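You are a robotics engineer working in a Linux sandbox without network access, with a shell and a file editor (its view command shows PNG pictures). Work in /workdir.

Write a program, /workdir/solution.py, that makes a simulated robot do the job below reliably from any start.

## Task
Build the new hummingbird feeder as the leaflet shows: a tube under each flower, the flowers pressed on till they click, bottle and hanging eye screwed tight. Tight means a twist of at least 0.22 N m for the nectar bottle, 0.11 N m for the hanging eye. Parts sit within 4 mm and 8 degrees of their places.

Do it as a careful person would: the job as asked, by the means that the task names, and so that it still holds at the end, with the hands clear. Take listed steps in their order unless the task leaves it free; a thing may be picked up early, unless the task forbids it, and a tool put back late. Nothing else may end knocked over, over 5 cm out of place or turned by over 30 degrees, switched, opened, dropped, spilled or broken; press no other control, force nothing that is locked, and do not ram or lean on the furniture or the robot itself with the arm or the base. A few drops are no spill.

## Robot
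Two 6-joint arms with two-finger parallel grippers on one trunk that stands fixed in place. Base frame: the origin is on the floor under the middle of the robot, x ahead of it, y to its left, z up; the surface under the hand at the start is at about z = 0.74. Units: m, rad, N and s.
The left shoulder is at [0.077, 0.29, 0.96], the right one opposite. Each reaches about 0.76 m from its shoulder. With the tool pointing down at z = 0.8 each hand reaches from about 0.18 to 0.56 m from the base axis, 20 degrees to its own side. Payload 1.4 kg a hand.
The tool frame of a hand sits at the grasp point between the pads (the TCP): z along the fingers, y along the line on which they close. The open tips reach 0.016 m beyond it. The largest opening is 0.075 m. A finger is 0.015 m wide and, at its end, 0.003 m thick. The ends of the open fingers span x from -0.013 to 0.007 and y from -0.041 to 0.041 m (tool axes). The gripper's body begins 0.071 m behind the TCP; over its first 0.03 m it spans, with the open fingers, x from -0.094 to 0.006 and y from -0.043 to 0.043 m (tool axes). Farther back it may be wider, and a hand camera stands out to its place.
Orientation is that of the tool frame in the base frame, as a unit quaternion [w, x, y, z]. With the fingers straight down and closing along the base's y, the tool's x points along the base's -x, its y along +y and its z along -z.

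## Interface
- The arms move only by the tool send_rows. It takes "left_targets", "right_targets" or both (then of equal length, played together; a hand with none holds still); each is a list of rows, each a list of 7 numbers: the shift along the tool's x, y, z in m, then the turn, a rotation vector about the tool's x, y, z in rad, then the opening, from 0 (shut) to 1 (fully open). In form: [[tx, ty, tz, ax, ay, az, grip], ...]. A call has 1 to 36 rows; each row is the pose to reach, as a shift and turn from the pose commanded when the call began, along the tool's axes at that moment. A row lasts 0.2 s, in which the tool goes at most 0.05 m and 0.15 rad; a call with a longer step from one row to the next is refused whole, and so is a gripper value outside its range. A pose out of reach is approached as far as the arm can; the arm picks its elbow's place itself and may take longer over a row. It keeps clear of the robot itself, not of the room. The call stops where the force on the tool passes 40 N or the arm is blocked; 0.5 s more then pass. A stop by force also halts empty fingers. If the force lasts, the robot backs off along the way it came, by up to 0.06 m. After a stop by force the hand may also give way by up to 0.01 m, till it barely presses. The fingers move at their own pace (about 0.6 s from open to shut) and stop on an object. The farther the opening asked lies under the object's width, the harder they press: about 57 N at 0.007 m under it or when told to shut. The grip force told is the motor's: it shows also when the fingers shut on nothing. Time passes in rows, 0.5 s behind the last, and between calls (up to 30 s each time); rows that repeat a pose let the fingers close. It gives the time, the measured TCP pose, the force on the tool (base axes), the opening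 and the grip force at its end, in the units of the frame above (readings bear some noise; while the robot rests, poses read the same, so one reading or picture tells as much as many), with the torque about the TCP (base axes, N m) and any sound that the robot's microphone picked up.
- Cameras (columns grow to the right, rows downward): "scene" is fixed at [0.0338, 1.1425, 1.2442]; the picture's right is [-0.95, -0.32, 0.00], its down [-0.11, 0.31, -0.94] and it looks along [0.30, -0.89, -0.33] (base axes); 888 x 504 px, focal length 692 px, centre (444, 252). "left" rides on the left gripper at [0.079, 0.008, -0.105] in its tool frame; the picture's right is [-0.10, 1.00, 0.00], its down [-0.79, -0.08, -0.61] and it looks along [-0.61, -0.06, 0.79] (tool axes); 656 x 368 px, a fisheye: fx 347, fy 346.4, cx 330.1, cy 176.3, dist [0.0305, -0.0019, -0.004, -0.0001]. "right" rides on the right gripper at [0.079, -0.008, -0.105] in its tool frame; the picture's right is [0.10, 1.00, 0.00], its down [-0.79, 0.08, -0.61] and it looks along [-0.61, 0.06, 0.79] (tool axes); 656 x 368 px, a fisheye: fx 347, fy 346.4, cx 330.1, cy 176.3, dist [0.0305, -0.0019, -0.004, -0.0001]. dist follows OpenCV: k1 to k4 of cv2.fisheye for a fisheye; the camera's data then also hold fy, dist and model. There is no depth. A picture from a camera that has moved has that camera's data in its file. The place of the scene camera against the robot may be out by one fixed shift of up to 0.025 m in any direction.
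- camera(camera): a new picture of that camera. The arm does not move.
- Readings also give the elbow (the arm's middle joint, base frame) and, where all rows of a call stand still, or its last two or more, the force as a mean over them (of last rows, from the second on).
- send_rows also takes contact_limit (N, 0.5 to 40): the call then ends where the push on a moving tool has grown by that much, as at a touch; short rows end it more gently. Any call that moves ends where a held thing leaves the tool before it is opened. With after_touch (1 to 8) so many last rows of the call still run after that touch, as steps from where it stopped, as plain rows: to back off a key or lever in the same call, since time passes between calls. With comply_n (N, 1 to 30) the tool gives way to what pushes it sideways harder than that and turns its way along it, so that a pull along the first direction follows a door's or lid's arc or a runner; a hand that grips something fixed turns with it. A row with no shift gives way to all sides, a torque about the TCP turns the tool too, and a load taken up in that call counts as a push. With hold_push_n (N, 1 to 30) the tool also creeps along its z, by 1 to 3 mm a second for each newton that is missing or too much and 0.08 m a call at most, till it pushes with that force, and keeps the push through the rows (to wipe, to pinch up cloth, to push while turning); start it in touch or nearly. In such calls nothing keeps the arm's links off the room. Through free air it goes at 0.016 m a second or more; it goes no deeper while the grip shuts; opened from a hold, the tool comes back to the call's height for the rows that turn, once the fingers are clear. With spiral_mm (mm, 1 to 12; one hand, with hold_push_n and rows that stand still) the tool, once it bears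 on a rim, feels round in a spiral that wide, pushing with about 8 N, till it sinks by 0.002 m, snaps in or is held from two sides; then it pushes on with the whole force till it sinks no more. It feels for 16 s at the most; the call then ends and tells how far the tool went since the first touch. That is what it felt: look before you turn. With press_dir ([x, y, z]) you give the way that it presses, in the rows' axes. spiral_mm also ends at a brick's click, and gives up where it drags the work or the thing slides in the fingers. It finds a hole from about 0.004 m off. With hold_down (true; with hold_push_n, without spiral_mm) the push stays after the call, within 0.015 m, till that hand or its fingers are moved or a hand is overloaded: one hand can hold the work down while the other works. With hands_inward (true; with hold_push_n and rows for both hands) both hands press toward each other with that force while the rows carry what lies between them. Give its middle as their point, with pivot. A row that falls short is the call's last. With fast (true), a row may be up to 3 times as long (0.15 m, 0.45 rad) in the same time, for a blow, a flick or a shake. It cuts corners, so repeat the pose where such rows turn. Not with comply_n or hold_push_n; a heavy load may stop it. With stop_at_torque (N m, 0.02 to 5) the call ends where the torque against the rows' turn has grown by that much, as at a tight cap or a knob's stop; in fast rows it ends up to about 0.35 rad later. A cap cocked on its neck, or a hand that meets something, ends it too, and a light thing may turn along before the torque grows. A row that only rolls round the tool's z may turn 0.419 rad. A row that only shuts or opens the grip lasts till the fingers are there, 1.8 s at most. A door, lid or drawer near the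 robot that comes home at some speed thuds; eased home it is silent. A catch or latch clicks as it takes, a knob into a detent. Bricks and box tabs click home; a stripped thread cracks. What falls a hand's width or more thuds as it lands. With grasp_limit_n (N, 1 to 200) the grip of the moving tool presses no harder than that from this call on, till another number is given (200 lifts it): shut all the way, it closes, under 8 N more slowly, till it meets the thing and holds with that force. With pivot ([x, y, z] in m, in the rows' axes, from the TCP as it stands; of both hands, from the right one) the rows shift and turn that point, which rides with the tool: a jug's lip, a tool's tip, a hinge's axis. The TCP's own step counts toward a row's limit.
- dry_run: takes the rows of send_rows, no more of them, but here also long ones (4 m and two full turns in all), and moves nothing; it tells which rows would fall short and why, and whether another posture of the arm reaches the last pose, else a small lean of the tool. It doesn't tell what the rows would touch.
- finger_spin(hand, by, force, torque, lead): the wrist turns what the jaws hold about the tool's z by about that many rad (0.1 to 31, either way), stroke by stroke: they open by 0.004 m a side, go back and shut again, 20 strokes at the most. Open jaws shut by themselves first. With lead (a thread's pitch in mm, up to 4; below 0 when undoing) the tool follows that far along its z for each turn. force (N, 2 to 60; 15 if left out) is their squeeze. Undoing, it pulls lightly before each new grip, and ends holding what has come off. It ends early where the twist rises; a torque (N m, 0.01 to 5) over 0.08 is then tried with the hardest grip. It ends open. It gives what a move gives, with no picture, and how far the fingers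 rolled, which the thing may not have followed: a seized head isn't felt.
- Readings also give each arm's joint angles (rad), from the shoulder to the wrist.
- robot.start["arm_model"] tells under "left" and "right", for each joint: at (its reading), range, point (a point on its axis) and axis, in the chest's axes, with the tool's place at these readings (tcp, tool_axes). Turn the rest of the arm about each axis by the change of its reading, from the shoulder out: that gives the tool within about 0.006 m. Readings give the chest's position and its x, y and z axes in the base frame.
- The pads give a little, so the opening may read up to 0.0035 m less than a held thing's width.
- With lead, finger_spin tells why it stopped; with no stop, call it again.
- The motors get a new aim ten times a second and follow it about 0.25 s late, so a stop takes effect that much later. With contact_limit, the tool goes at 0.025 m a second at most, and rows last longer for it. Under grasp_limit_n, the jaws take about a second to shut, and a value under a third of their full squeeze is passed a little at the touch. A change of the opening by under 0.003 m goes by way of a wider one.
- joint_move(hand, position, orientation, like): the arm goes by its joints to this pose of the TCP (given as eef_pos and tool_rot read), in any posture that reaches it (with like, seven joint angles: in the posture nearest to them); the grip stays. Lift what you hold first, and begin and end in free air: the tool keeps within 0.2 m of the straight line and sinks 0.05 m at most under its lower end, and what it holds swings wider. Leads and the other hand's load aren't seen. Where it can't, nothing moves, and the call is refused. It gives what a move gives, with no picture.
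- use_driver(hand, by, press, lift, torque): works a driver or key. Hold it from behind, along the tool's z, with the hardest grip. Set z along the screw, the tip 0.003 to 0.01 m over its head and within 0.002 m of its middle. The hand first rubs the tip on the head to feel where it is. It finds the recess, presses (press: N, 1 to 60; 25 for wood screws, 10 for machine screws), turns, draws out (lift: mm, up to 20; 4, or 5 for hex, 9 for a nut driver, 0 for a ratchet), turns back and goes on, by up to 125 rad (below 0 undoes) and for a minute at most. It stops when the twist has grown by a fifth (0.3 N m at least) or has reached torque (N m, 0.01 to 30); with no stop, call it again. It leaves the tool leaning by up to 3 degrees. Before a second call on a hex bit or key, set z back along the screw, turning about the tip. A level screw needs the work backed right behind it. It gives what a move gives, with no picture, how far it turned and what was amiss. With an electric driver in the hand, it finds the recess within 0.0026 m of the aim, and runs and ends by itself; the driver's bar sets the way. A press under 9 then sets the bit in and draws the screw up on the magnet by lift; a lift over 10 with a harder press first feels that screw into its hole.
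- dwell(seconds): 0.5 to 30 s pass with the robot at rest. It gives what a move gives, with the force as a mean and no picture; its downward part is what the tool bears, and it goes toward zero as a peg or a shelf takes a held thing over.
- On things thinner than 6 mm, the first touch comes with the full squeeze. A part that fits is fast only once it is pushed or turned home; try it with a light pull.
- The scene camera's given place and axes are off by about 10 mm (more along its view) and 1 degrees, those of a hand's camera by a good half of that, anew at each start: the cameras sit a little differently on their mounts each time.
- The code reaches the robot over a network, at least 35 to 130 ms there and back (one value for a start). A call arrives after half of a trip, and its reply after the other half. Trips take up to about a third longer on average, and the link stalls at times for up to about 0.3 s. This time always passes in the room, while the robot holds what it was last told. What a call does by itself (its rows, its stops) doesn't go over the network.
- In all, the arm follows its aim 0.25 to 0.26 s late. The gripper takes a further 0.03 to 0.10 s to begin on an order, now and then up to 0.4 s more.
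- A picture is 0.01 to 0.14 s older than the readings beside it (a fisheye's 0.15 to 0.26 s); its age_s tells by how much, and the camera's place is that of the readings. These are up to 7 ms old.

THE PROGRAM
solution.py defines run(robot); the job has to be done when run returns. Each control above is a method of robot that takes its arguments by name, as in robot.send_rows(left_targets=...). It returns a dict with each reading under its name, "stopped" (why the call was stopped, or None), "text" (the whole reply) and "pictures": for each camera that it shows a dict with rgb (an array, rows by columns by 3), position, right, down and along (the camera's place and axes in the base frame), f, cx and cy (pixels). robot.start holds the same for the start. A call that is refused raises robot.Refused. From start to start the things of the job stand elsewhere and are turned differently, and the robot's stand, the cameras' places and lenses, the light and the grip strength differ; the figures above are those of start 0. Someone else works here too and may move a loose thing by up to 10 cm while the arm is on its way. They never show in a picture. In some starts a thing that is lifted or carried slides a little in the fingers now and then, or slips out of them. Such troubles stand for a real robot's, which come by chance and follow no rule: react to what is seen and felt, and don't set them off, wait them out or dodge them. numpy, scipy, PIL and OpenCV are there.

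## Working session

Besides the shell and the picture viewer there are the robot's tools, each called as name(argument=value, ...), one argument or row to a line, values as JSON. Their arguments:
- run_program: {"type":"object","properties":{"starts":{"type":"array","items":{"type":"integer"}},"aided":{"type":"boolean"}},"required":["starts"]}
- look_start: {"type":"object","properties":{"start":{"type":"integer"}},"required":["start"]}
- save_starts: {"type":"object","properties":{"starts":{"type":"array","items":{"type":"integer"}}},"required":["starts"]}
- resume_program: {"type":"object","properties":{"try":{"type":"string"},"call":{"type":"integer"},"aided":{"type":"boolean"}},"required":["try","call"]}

Start 0 reads:
t: 0.0
left_eef_pos: [0.3026, 0.1424, 0.9617]
left_tool_rot: [0.004, 0.007, 1.0, 0.003]
left_wrist_force: [0.0, 0.5, 0.3]
left_ft_torque: [0.03, -0.02, 0.01]
left_width: 0.0748
left_grip_force: 0.1
left_joint angles: [0.508, 0.209, 0.0, 1.667, 1.264, 1.578, 0.494]
left_elbow: [0.1247, 0.2652, 1.2172]
right_eef_pos: [0.2721, -0.4529, 1.018]
right_tool_rot: [0.001, 0.007, 1.0, -0.004]
right_wrist_force: [0.1, -0.3, -0.2]
right_ft_torque: [0.01, 0.01, 0.0]
right_width: 0.0749
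right_grip_force: 0.0
right_joint angles: [-0.536, 0.105, 0.0, 1.564, 1.466, 1.578, -0.522]
right_elbow: [0.0994, -0.3243, 1.2221]
chest position: [-0.0, -0.0, 0.96]
chest axes: [[1.0, -0.0002, 0.0], [0.0002, 1.0, 0.0], [0.0, 0.0, 1.0]]
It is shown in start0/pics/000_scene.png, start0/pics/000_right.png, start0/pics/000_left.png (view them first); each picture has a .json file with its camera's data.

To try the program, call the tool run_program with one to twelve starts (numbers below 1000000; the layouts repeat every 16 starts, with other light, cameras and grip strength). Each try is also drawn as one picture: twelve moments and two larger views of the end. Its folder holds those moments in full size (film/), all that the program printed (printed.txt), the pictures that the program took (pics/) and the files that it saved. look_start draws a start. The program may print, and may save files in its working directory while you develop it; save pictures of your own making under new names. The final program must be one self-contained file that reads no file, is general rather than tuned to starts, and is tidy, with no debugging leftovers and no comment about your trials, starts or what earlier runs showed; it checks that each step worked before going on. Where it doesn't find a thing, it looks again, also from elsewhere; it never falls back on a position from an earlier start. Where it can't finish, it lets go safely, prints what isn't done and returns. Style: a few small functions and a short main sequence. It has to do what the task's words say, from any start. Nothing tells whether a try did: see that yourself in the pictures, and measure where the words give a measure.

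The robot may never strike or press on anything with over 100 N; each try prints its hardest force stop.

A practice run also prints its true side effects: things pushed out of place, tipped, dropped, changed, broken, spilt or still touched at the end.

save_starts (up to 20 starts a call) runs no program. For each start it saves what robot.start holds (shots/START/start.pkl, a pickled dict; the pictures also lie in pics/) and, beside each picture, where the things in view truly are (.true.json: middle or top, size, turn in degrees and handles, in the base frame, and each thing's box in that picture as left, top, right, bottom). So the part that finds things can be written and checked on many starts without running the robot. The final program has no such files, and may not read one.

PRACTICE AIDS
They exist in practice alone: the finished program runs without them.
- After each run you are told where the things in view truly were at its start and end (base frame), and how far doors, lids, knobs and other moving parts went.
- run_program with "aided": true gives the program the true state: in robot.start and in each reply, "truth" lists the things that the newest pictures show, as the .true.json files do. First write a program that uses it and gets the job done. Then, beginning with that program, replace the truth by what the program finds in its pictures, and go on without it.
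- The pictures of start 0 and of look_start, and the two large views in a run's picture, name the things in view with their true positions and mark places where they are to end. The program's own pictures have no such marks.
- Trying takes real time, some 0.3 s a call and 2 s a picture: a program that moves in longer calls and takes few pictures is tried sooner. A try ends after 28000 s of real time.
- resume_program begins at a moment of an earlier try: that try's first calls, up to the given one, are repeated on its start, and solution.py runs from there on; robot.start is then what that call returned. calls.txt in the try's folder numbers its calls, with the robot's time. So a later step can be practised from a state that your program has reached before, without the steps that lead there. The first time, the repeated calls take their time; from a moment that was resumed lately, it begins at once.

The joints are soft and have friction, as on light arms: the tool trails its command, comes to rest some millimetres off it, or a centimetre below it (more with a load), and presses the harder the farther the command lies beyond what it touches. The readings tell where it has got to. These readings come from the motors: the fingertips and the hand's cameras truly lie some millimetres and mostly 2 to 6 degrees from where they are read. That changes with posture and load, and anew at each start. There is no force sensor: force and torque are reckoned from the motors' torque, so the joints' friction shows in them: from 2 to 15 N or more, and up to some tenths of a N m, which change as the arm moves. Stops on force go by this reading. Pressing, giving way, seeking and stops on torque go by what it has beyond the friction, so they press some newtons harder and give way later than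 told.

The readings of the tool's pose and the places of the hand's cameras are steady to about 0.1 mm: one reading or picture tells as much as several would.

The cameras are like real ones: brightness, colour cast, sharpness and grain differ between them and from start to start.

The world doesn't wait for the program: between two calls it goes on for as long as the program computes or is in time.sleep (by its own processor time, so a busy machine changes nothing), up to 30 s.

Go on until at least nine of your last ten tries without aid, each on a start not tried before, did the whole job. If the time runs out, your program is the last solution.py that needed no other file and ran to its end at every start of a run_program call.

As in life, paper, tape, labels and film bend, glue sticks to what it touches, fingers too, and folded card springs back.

```bash
cd /workdir && ls -laR . | head -50 && cat start0/pics/*.json; nproc; free -g
```

```text
.:
total 16
drwxr-xr-x  4 agent agent 4096 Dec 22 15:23 .
drwxr-xr-x 22 root  root  4096 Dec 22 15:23 ..
drwxr-xr-x  2 agent agent 4096 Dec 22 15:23 pics
drwxr-xr-x  3 agent agent 4096 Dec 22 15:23 start0

./pics:
total 8
drwxr-xr-x 2 agent agent 4096 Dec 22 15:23 .
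drwxr-xr-x 4 agent agent 4096 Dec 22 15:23 ..

./start0:
total 12
drwxr-xr-x 3 agent agent 4096 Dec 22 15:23 .
drwxr-xr-x 4 agent agent 4096 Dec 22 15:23 ..
drwxr-xr-x 2 agent agent 4096 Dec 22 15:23 pics

./start0/pics:
total 1220
drwxr-xr-x 2 agent agent   4096 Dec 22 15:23 .
drwxr-xr-x 3 agent agent   4096 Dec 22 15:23 ..
-rw-r--r-- 1 agent agent    276 Jan  1  1970 000_left.json
-rw-r--r-- 1 agent agent 319142 Jan  1  1970 000_left.png
-rw-r--r-- 1 agent agent    277 Jan  1  1970 000_right.json
-rw-r--r-- 1 agent agent 337876 Jan  1  1970 000_right.png
-rw-r--r-- 1 agent agent    198 Jan  1  1970 000_scene.json
-rw-r--r-- 1 agent agent 565395 Jan  1  1970 000_scene.png
{"position": [0.2225, 0.1508, 1.0668], "right": [0.1109, 0.9938, 0.0071], "down": [0.7811, -0.0915, 0.6177], "along": [0.6145, -0.0629, -0.7865], "f": 347.0, "cx": 330.1, "cy": 176.3, "fy": 346.4, "dist": [0.0305, -0.0019, -0.004, -0.0001], "model": "fisheye", "age_s": 0.182}{"position": [0.1912, -0.4598, 1.1234], "right": [-0.0852, 0.9963, -0.0082], "down": [0.7863, 0.0724, 0.6135], "along": [0.6119, 0.0458, -0.7897], "f": 347.0, "cx": 330.1, "cy": 176.3, "fy": 346.4, "dist": [0.0305, -0.0019, -0.004, -0.0001], "model": "fisheye", "age_s": 0.221}{"position": [0.0338, 1.1425, 1.2442], "right": [-0.947, -0.3214, 0.0], "down": [-0.1068, 0.3147, -0.9432], "along": [0.3031, -0.8931, -0.3323], "f": 692.4, "cx": 444.0, "cy": 252.0, "age_s": 0.093}2
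               total        used        free      shared  buff/cache   available
Mem:               3           0           3           0           0           3
Swap:              0           0           0
```

View /workdir/start0/pics/000_scene.png

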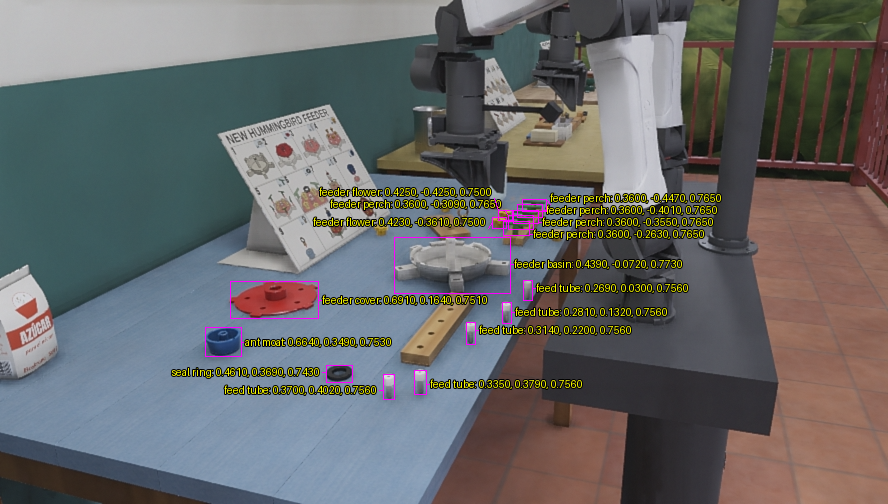

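View /workdir/start0/pics/000_right.png

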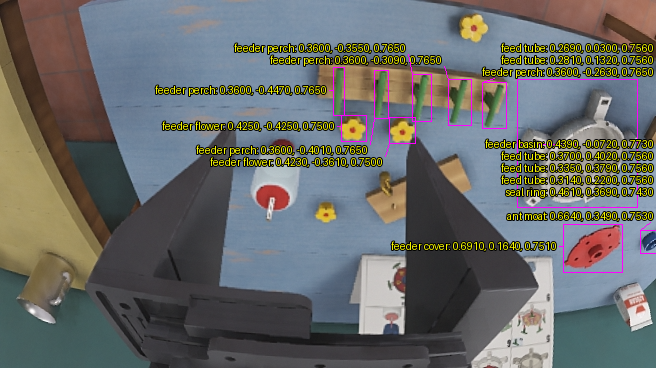

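View /workdir/start0/pics/000_left.png

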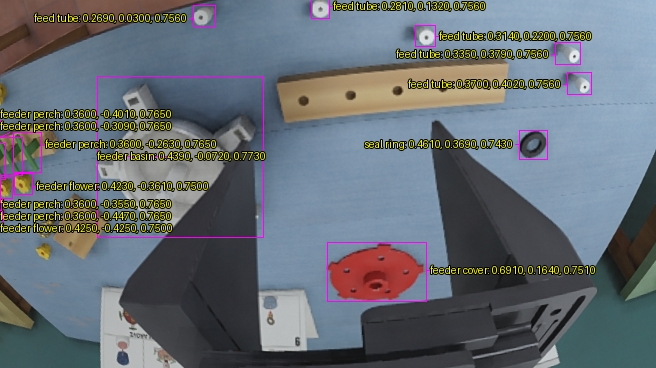

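save_starts(
  starts=[0,1,2,3,4,5,6,7,8,9,10,11,12,13,14,15],
)

```text
shots/0: start.pkl, pics/000_scene.true.json, pics/000_right.true.json, pics/000_left.true.json
shots/1: start.pkl, pics/000_scene.true.json, pics/000_right.true.json, pics/000_left.true.json
shots/2: start.pkl, pics/000_scene.true.json, pics/000_right.true.json, pics/000_left.true.json
shots/3: start.pkl, pics/000_scene.true.json, pics/000_right.true.json, pics/000_left.true.json
shots/4: start.pkl, pics/000_scene.true.json, pics/000_right.true.json, pics/000_left.true.json
shots/5: start.pkl, pics/000_scene.true.json, pics/000_right.true.json, pics/000_left.true.json
shots/6: start.pkl, pics/000_scene.true.json, pics/000_right.true.json, pics/000_left.true.json
shots/7: start.pkl, pics/000_scene.true.json, pics/000_right.true.json, pics/000_left.true.json
shots/8: start.pkl, pics/000_scene.true.json, pics/000_right.true.json, pics/000_left.true.json
shots/9: start.pkl, pics/000_scene.true.json, pics/000_right.true.json, pics/000_left.true.json
shots/10: start.pkl, pics/000_scene.true.json, pics/000_right.true.json, pics/000_left.true.json
shots/11: start.pkl, pics/000_scene.true.json, pics/000_right.true.json, pics/000_left.true.json
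shots/12: start.pkl, pics/000_scene.true.json, pics/000_right.true.json, pics/000_left.true.json
shots/13: start.pkl, pics/000_scene.true.json, pics/000_right.true.json, pics/000_left.true.json
shots/14: start.pkl, pics/000_scene.true.json, pics/000_right.true.json, pics/000_left.true.json
shots/15: start.pkl, pics/000_scene.true.json, pics/000_right.true.json, pics/000_left.true.json
```

```bash
cd /workdir && ls -R shots/0 && for c in scene left right; do echo == $c; cat shots/0/pics/000_$c.true.json; echo; done; python3 -c "
import pickle
d=pickle.load(open('shots/0/start.pkl','rb'))
for k,v in d.items():
    if k=='pictures':
        for c,p in v.items(): print(c,{a:(b if a!='rgb' else b.shape) for a,b in p.items()})
    else: print(k,':',v)
"; python3 -V; pip list 2>/dev/null
```

```text
shots/0:
pics
start.pkl

shots/0/pics:
000_left.json
000_left.png
000_left.true.json
000_right.json
000_right.png
000_right.true.json
000_scene.json
000_scene.png
000_scene.true.json
== scene
{"time_s": 0.0, "things": [{"name": "feeder basin", "centre": [0.439, -0.072, 0.773], "size": [0.222, 0.211, 0.065], "yaw": 168.0, "tilt": 0, "foot_top_z": [0.74, 0.805], "box": [394, 237, 510, 293]}, {"name": "feeder cover", "centre": [0.691, 0.164, 0.751], "size": [0.156, 0.15, 0.022], "yaw": 6.0, "tilt": 0, "foot_top_z": [0.74, 0.762], "box": [230, 281, 318, 318]}, {"name": "feed tube", "centre": [0.37, 0.402, 0.756], "size": [0.014, 0.014, 0.032], "yaw": 128.0, "tilt": 0, "foot_top_z": [0.74, 0.772], "box": [383, 374, 394, 399]}, {"name": "feeder perch", "centre": [0.36, -0.263, 0.765], "size": [0.008, 0.056, 0.042], "yaw": -90.0, "tilt": 0, "foot_top_z": [0.744, 0.786], "box": [503, 221, 529, 235]}, {"name": "feed tube", "centre": [0.281, 0.132, 0.756], "size": [0.014, 0.014, 0.032], "yaw":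 107.0, "tilt": 0, "foot_top_z": [0.74, 0.772], "box": [502, 302, 511, 323]}, {"name": "feeder perch", "centre": [0.36, -0.309, 0.765], "size": [0.008, 0.056, 0.042], "yaw": -90.0, "tilt": 0, "foot_top_z": [0.744, 0.786], "box": [508, 215, 533, 229]}, {"name": "feed tube", "centre": [0.269, 0.03, 0.756], "size": [0.014, 0.014, 0.032], "yaw": 160.0, "tilt": 0, "foot_top_z": [0.74, 0.772], "box": [523, 280, 532, 300]}, {"name": "feeder perch", "centre": [0.36, -0.355, 0.765], "size": [0.008, 0.056, 0.042], "yaw": -90.0, "tilt": 0, "foot_top_z": [0.744, 0.786], "box": [513, 210, 538, 223]}, {"name": "feed tube", "centre": [0.335, 0.379, 0.756], "size": [0.014, 0.014, 0.032], "yaw": -86.0, "tilt": 0, "foot_top_z": [0.74, 0.772], "box": [414, 370, 426, 394]}, {"name": "feeder perch", "centre": [0.36, -0.401, 0.765], "size": [0.008, 0.056, 0.042], "yaw": -90.0, "tilt": 0, "foot_top_z": [0.744, 0.786], "box": [517, 204, 542, 217]}, {"name": "feed tube", "centre": [0.314, 0.22, 0.756], "size": [0.014, 0.014, 0.032], "yaw": 134.0, "tilt": 0, "foot_top_z": [0.74, 0.772], "box": [466, 322, 475, 344]}, {"name": "feeder perch", "centre": [0.36, -0.447, 0.765], "size": [0.008, 0.056, 0.042], "yaw": -90.0, "tilt": 0, "foot_top_z": [0.744, 0.786], "box": [522, 199, 546, 211]}, {"name": "seal ring", "centre": [0.461, 0.369, 0.743], "size": [0.036, 0.034, 0.007], "yaw": 110.0, "tilt": 0, "foot_top_z": [0.74, 0.747], "box": [326, 365, 352, 382]}, {"name": "ant moat", "centre": [0.664, 0.349, 0.753], "size": [0.052, 0.052, 0.027], "yaw": -36.0, "tilt": 0, "foot_top_z": [0.74, 0.767], "box": [205, 327, 241, 356]}, {"name": "feeder flower", "centre": [0.423, -0.361, 0.75], "size": [0.031, 0.029, 0.02], "yaw": -154.0, "tilt": 0, "foot_top_z": [0.74, 0.759], "box": [492, 217, 506, 228]}, {"name":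 "feeder flower", "centre": [0.425, -0.425, 0.75], "size": [0.031, 0.029, 0.02], "yaw": -89.0, "tilt": 0, "foot_top_z": [0.74, 0.759], "box": [498, 210, 512, 220]}]}
== left
{"time_s": 0.0, "things": [{"name": "feeder basin", "centre": [0.439, -0.072, 0.773], "size": [0.222, 0.211, 0.065], "yaw": 168.0, "tilt": 0, "foot_top_z": [0.74, 0.805], "box": [97, 76, 263, 237]}, {"name": "feeder cover", "centre": [0.691, 0.164, 0.751], "size": [0.156, 0.15, 0.022], "yaw": 6.0, "tilt": 0, "foot_top_z": [0.74, 0.762], "box": [327, 242, 426, 301]}, {"name": "feed tube", "centre": [0.37, 0.402, 0.756], "size": [0.014, 0.014, 0.032], "yaw": 128.0, "tilt": 0, "foot_top_z": [0.74, 0.772], "box": [567, 72, 591, 94]}, {"name": "feeder perch", "centre": [0.36, -0.263, 0.765], "size": [0.008, 0.056, 0.042], "yaw": -90.0, "tilt": 0, "foot_top_z": [0.744, 0.786], "box": [13, 132, 41, 172]}, {"name": "feed tube", "centre": [0.281, 0.132, 0.756], "size": [0.014, 0.014, 0.032], "yaw": 107.0, "tilt": 0, "foot_top_z": [0.74, 0.772], "box": [311, -2, 329, 18]}, {"name": "feeder perch", "centre": [0.36, -0.309, 0.765], "size": [0.008, 0.056, 0.042], "yaw": -90.0, "tilt": 0, "foot_top_z": [0.744, 0.786], "box": [-4, 137, 22, 175]}, {"name": "feed tube", "centre": [0.269, 0.03, 0.756], "size": [0.014, 0.014, 0.032], "yaw": 160.0, "tilt": 0, "foot_top_z": [0.74, 0.772], "box": [193, 5, 215, 26]}, {"name": "feeder perch", "centre": [0.36, -0.355, 0.765], "size": [0.008, 0.056, 0.042], "yaw": -90.0, "tilt": 0, "foot_top_z": [0.744, 0.786], "box": [-19, 143, 5, 179]}, {"name": "feed tube", "centre": [0.335, 0.379, 0.756], "size": [0.014, 0.014, 0.032], "yaw": -86.0, "tilt": 0, "foot_top_z": [0.74, 0.772], "box": [555, 42, 580, 64]}, {"name": "feeder perch", "centre": [0.36, -0.401, 0.765], "size": [0.008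, 0.056, 0.042], "yaw": -90.0, "tilt": 0, "foot_top_z": [0.744, 0.786], "box": [-32, 148, -10, 182]}, {"name": "feed tube", "centre": [0.314, 0.22, 0.756], "size": [0.014, 0.014, 0.032], "yaw": 134.0, "tilt": 0, "foot_top_z": [0.74, 0.772], "box": [415, 25, 435, 46]}, {"name": "feeder perch", "centre": [0.36, -0.447, 0.765], "size": [0.008, 0.056, 0.042], "yaw": -90.0, "tilt": 0, "foot_top_z": [0.744, 0.786], "box": [-44, 153, -22, 185]}, {"name": "seal ring", "centre": [0.461, 0.369, 0.743], "size": [0.036, 0.034, 0.007], "yaw": 110.0, "tilt": 0, "foot_top_z": [0.74, 0.747], "box": [519, 130, 547, 159]}, {"name": "ant moat", "centre": [0.664, 0.349, 0.753], "size": [0.052, 0.052, 0.027], "yaw": -36.0, "tilt": 0, "foot_top_z": [0.74, 0.767]}, {"name": "feeder flower", "centre": [0.423, -0.361, 0.75], "size": [0.031, 0.029, 0.02], "yaw": -154.0, "tilt": 0, "foot_top_z": [0.74, 0.759], "box": [14, 173, 32, 194]}, {"name": "feeder flower", "centre": [0.425, -0.425, 0.75], "size": [0.031, 0.029, 0.02], "yaw": -89.0, "tilt": 0, "foot_top_z": [0.74, 0.759], "box": [-5, 177, 12, 198]}]}
== right
{"time_s": 0.0, "things": [{"name": "feeder basin", "centre": [0.439, -0.072, 0.773], "size": [0.222, 0.211, 0.065], "yaw": 168.0, "tilt": 0, "foot_top_z": [0.74, 0.805], "box": [517, 79, 637, 207]}, {"name": "feeder cover", "centre": [0.691, 0.164, 0.751], "size": [0.156, 0.15, 0.022], "yaw": 6.0, "tilt": 0, "foot_top_z": [0.74, 0.762], "box": [563, 224, 622, 272]}, {"name": "feed tube", "centre": [0.37, 0.402, 0.756], "size": [0.014, 0.014, 0.032], "yaw": 128.0, "tilt": 0, "foot_top_z": [0.74, 0.772], "box": [723, 145, 734, 158]}, {"name": "feeder perch", "centre": [0.36, -0.263, 0.765], "size": [0.008, 0.056, 0.042], "yaw": -90.0, "tilt": 0, "foot_top_z": [0.744, 0.786], "box": [482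, 82, 506, 128]}, {"name": "feed tube", "centre": [0.281, 0.132, 0.756], "size": [0.014, 0.014, 0.032], "yaw": 107.0, "tilt": 0, "foot_top_z": [0.74, 0.772], "box": [686, 85, 702, 102]}, {"name": "feeder perch", "centre": [0.36, -0.309, 0.765], "size": [0.008, 0.056, 0.042], "yaw": -90.0, "tilt": 0, "foot_top_z": [0.744, 0.786], "box": [448, 79, 471, 125]}, {"name": "feed tube", "centre": [0.269, 0.03, 0.756], "size": [0.014, 0.014, 0.032], "yaw": 160.0, "tilt": 0, "foot_top_z": [0.74, 0.772], "box": [656, 66, 675, 83]}, {"name": "feeder perch", "centre": [0.36, -0.355, 0.765], "size": [0.008, 0.056, 0.042], "yaw": -90.0, "tilt": 0, "foot_top_z": [0.744, 0.786], "box": [412, 74, 431, 121]}, {"name": "feed tube", "centre": [0.335, 0.379, 0.756], "size": [0.014, 0.014, 0.032], "yaw": -86.0, "tilt": 0, "foot_top_z": [0.74, 0.772], "box": [727, 130, 734, 142]}, {"name": "feeder perch", "centre": [0.36, -0.401, 0.765], "size": [0.008, 0.056, 0.042], "yaw": -90.0, "tilt": 0, "foot_top_z": [0.744, 0.786], "box": [374, 70, 388, 118]}, {"name": "feed tube", "centre": [0.314, 0.22, 0.756], "size": [0.014, 0.014, 0.032], "yaw": 134.0, "tilt": 0, "foot_top_z": [0.74, 0.772], "box": [700, 110, 715, 126]}, {"name": "feeder perch", "centre": [0.36, -0.447, 0.765], "size": [0.008, 0.056, 0.042], "yaw": -90.0, "tilt": 0, "foot_top_z": [0.744, 0.786], "box": [333, 67, 344, 115]}, {"name": "seal ring", "centre": [0.461, 0.369, 0.743], "size": [0.036, 0.034, 0.007], "yaw": 110.0, "tilt": 0, "foot_top_z": [0.74, 0.747], "box": [693, 170, 705, 184]}, {"name": "ant moat", "centre": [0.664, 0.349, 0.753], "size": [0.052, 0.052, 0.027], "yaw": -36.0, "tilt": 0, "foot_top_z": [0.74, 0.767], "box": [640, 230, 661, 253]}, {"name": "feeder flower", "centre": [0.423, -0.361, 0.75], "size": [0.031, 0.029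, 0.02], "yaw": -154.0, "tilt": 0, "foot_top_z": [0.74, 0.759], "box": [389, 117, 415, 143]}, {"name": "feeder flower", "centre": [0.425, -0.425, 0.75], "size": [0.031, 0.029, 0.02], "yaw": -89.0, "tilt": 0, "foot_top_z": [0.74, 0.759], "box": [341, 115, 366, 141]}]}
stopped : None
text : t: 0.0
left_eef_pos: [0.3026, 0.1424, 0.9617]
left_tool_rot: [0.004, 0.007, 1.0, 0.003]
left_wrist_force: [0.0, 0.5, 0.3]
left_ft_torque: [0.03, -0.02, 0.01]
left_width: 0.0748
left_grip_force: 0.1
left_joint angles: [0.508, 0.209, 0.0, 1.667, 1.264, 1.578, 0.494]
left_elbow: [0.1247, 0.2652, 1.2172]
right_eef_pos: [0.2721, -0.4529, 1.018]
right_tool_rot: [0.001, 0.007, 1.0, -0.004]
right_wrist_force: [0.1, -0.3, -0.2]
right_ft_torque: [0.01, 0.01, 0.0]
right_width: 0.0749
right_grip_force: 0.0
right_joint angles: [-0.536, 0.105, 0.0, 1.564, 1.466, 1.578, -0.522]
right_elbow: [0.0994, -0.3243, 1.2221]
chest position: [-0.0, -0.0, 0.96]
chest axes: [[1.0, -0.0002, 0.0], [0.0002, 1.0, 0.0], [0.0, 0.0, 1.0]]
t : 0.0
left_eef_pos : [0.3026, 0.1424, 0.9617]
left_tool_rot : [0.004, 0.007, 1.0, 0.003]
left_wrist_force : [0.0, 0.5, 0.3]
left_ft_torque : [0.03, -0.02, 0.01]
left_width : 0.0748
left_grip_force : 0.1
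left_joint angles : [0.508, 0.209, 0.0, 1.667, 1.264, 1.578, 0.494]
left_elbow : [0.1247, 0.2652, 1.2172]
right_eef_pos : [0.2721, -0.4529, 1.018]
right_tool_rot : [0.001, 0.007, 1.0, -0.004]
right_wrist_force : [0.1, -0.3, -0.2]
right_ft_torque : [0.01, 0.01, 0.0]
right_width : 0.0749
right_grip_force : 0.0
right_joint angles : [-0.536, 0.105, 0.0, 1.564, 1.466, 1.578, -0.522]
right_elbow : [0.0994, -0.3243, 1.2221]
chest position : [-0.0, -0.0, 0.96]
chest axes : [[1.0, -0.0002, 0.0], [0.0002, 1.0, 0.0], [0.0, 0.0, 1.0]]
scene {'position': array([0.0338, 1.1425, 1.2442]), 'right': array([-0.947 , -0.3214,  0.    ]), 'down': array([-0.1068,  0.3147, -0.9432]), 'along': array([ 0.3031, -0.8931, -0.3323]), 'f': 692.4, 'cx': 444.0, 'cy': 252.0, 'age_s': 0.093, 'rgb': (504, 888, 3)}
right {'position': array([ 0.1912, -0.4598,  1.1234]), 'right': array([-0.0852,  0.9963, -0.0082]), 'down': array([0.7863, 0.0724, 0.6135]), 'along': array([ 0.6119,  0.0458, -0.7897]), 'f': 347.0, 'cx': 330.1, 'cy': 176.3, 'fy': 346.4, 'dist': array([ 0.0305, -0.0019, -0.004 , -0.0001]), 'model': 'fisheye', 'age_s': 0.221, 'rgb': (368, 656, 3)}
left {'position': array([0.2225, 0.1508, 1.0668]), 'right': array([0.1109, 0.9938, 0.0071]), 'down': array([ 0.7811, -0.0915,  0.6177]), 'along': array([ 0.6145, -0.0629, -0.7865]), 'f': 347.0, 'cx': 330.1, 'cy': 176.3, 'fy': 346.4, 'dist': array([ 0.0305, -0.0019, -0.004 , -0.0001]), 'model': 'fisheye', 'age_s': 0.182, 'rgb': (368, 656, 3)}
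arm_model : {'left': {'at': [0.50807, 0.20926, 0.0, 1.66592, 1.26309, 1.57813, 0.49358], 'range': [[-2.58309, 3.01942], [-1.53589, 2.05949], [0.0, 0.0], [0.03491, 3.05433], [-1.53589, 1.53589], [0.03491, 3.10669], [-2.05949, 2.05949]], 'point': [[0.06, 0.3, -0.0409], [0.0775, 0.2902, 0.0], [0.0775, 0.2902, 0.0], [0.1254, 0.2636, 0.2582], [0.3453, 0.1411, 0.2421], [0.38, 0.1218, 0.1682], [0.3457, 0.1412, 0.1328]], 'axis': [[0.0, 0.0, -1.0], [0.4866, 0.8736, 0.0], [0.0, 0.0, 0.0], [0.4866, 0.8736, 0.0], [0.4866, 0.8736, 0.0], [0.8736, -0.4866, 0.0035], [-0.0066, -0.0047, 1.0]], 'slides': [False, False, False, False, False, False, False], 'tcp': [0.3026, 0.1424, 0.0015], 'tool_axes': [[-0.9999, 0.0145, -0.0065], [0.0145, 0.9999, 0.0048], [0.0066, 0.0047, -1.0]]}, 'right': {'at': [-0.53617, 0.10402, 0.0, 1.56469, 1.46677, 1.57813, -0.52273], 'range': [[-2.58309, 3.01942], [-1.53589, 2.05949], [0.0, 0.0], [0.03491, 3.05433], [-1.53589, 1.53589], [0.03491, 3.10669], [-2.05949, 2.05949]], 'point': [[0.06, -0.3, -0.0409], [0.0772, -0.3102, 0.0], [0.0772, -0.3102, 0.0], [0.1008, -0.3242, 0.2626], [0.3154, -0.4517, 0.2984], [0.3497, -0.4722, 0.2246], [0.3158, -0.4523, 0.1891]], 'axis': [[0.0, 0.0, 1.0], [0.5108, 0.8597, 0.0], [0.0, 0.0, 0.0], [0.5108, 0.8597, 0.0], [0.5108, 0.8597, 0.0], [-0.8597, 0.5108, -0.0062], [0.0016, -0.0094, -1.0]], 'slides': [False, False, False, False, False, False, False], 'tcp': [0.2721, -0.453, 0.058], 'tool_axes': [[-0.9999, 0.0135, -0.0017], [0.0135, 0.9999, -0.0094], [0.0016, -0.0094, -1.0]]}}
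Python 3.13.15
```

```bash
cd /workdir && mkdir -p v && python3 -c "
import pickle,cv2,numpy as np,scipy
print(cv2.__version__,np.__version__,scipy.__version__)
d=pickle.load(open('shots/0/start.pkl','rb'))
im=d['pictures']['scene']['rgb'][:,:,::-1]
cv2.imwrite('v/a.png',cv2.resize(im[90:420,190:570],None,fx=4,fy=4,interpolation=cv2.INTER_CUBIC))
for k,name in enumerate(['scene','left','right']):
  for h in range(2):
    ims=[pickle.load(open(f'shots/{s}/start.pkl','rb'))['pictures'][name]['rgb'][:,:,::-1] for s in range(h*8,h*8+8)]
    cv2.imwrite(f'v/all_{name}{h}.jpg',np.vstack([np.hstack(ims[i:i+2]) for i in range(0,8,2)]))
"
python3 - <<'E'
import json
for s in range(16):
    seen={}
    for c in ['scene','left','right']:
        for t in json.load(open(f'/workdir/shots/{s}/pics/000_{c}.true.json'))['things']:
            seen[(t['name'],tuple(t['centre']))]=t
    print(s,len(seen),sorted(set(k[0] for k in seen)))
E
python3 -c "import numba" ; python3 -c "import torch"; python3 -c "import mujoco"; python3 -c "import matplotlib"; python3 -c "import sklearn"; which gcc g++
```

```text
4.12.0 2.3.5 1.16.1
0 16 ['ant moat', 'feed tube', 'feeder basin', 'feeder cover', 'feeder flower', 'feeder perch', 'seal ring']
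1 16 ['ant moat', 'feed tube', 'feeder basin', 'feeder cover', 'feeder flower', 'feeder perch', 'seal ring']
2 16 ['ant moat', 'feed tube', 'feeder basin', 'feeder cover', 'feeder flower', 'feeder perch', 'seal ring']
3 16 ['ant moat', 'feed tube', 'feeder basin', 'feeder cover', 'feeder flower', 'feeder perch', 'seal ring']
4 16 ['ant moat', 'feed tube', 'feeder basin', 'feeder cover', 'feeder flower', 'feeder perch', 'seal ring']
5 16 ['ant moat', 'feed tube', 'feeder basin', 'feeder cover', 'feeder flower', 'feeder perch', 'seal ring']
6 16 ['ant moat', 'feed tube', 'feeder basin', 'feeder cover', 'feeder flower', 'feeder perch', 'seal ring']
7 16 ['ant moat', 'feed tube', 'feeder basin', 'feeder cover', 'feeder flower', 'feeder perch', 'seal ring']
8 16 ['ant moat', 'feed tube', 'feeder basin', 'feeder cover', 'feeder flower', 'feeder perch', 'seal ring']
9 16 ['ant moat', 'feed tube', 'feeder basin', 'feeder cover', 'feeder flower', 'feeder perch', 'seal ring']
10 16 ['ant moat', 'feed tube', 'feeder basin', 'feeder cover', 'feeder flower', 'feeder perch', 'seal ring']
11 16 ['ant moat', 'feed tube', 'feeder basin', 'feeder cover', 'feeder flower', 'feeder perch', 'seal ring']
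12 16 ['ant moat', 'feed tube', 'feeder basin', 'feeder cover', 'feeder flower', 'feeder perch', 'seal ring']
13 16 ['ant moat', 'feed tube', 'feeder basin', 'feeder cover', 'feeder flower', 'feeder perch', 'seal ring']
14 16 ['ant moat', 'feed tube', 'feeder basin', 'feeder cover', 'feeder flower', 'feeder perch', 'seal ring']
15 16 ['ant moat', 'feed tube', 'feeder basin', 'feeder cover', 'feeder flower', 'feeder perch', 'seal ring']Traceback (most recent call last):
  File "<string>", line 1, in <module>
    import numba
ModuleNotFoundError: No module named 'numba'
Traceback (most recent call last):
  File "<string>", line 1, in <module>
    import torch
ModuleNotFoundError: No module named 'torch'
Traceback (most recent call last):
  File "<string>", line 1, in <module>
    import matplotlib
ModuleNotFoundError: No module named 'matplotlib'
Traceback (most recent call last):
  File "<string>", line 1, in <module>
    import sklearn
ModuleNotFoundError: No module named 'sklearn'
which: no gcc in (/usr/local/sbin:/usr/local/bin:/usr/sbin:/usr/bin:/sbin:/bin)
which: no g++ in (/usr/local/sbin:/usr/local/bin:/usr/sbin:/usr/bin:/sbin:/bin)
```

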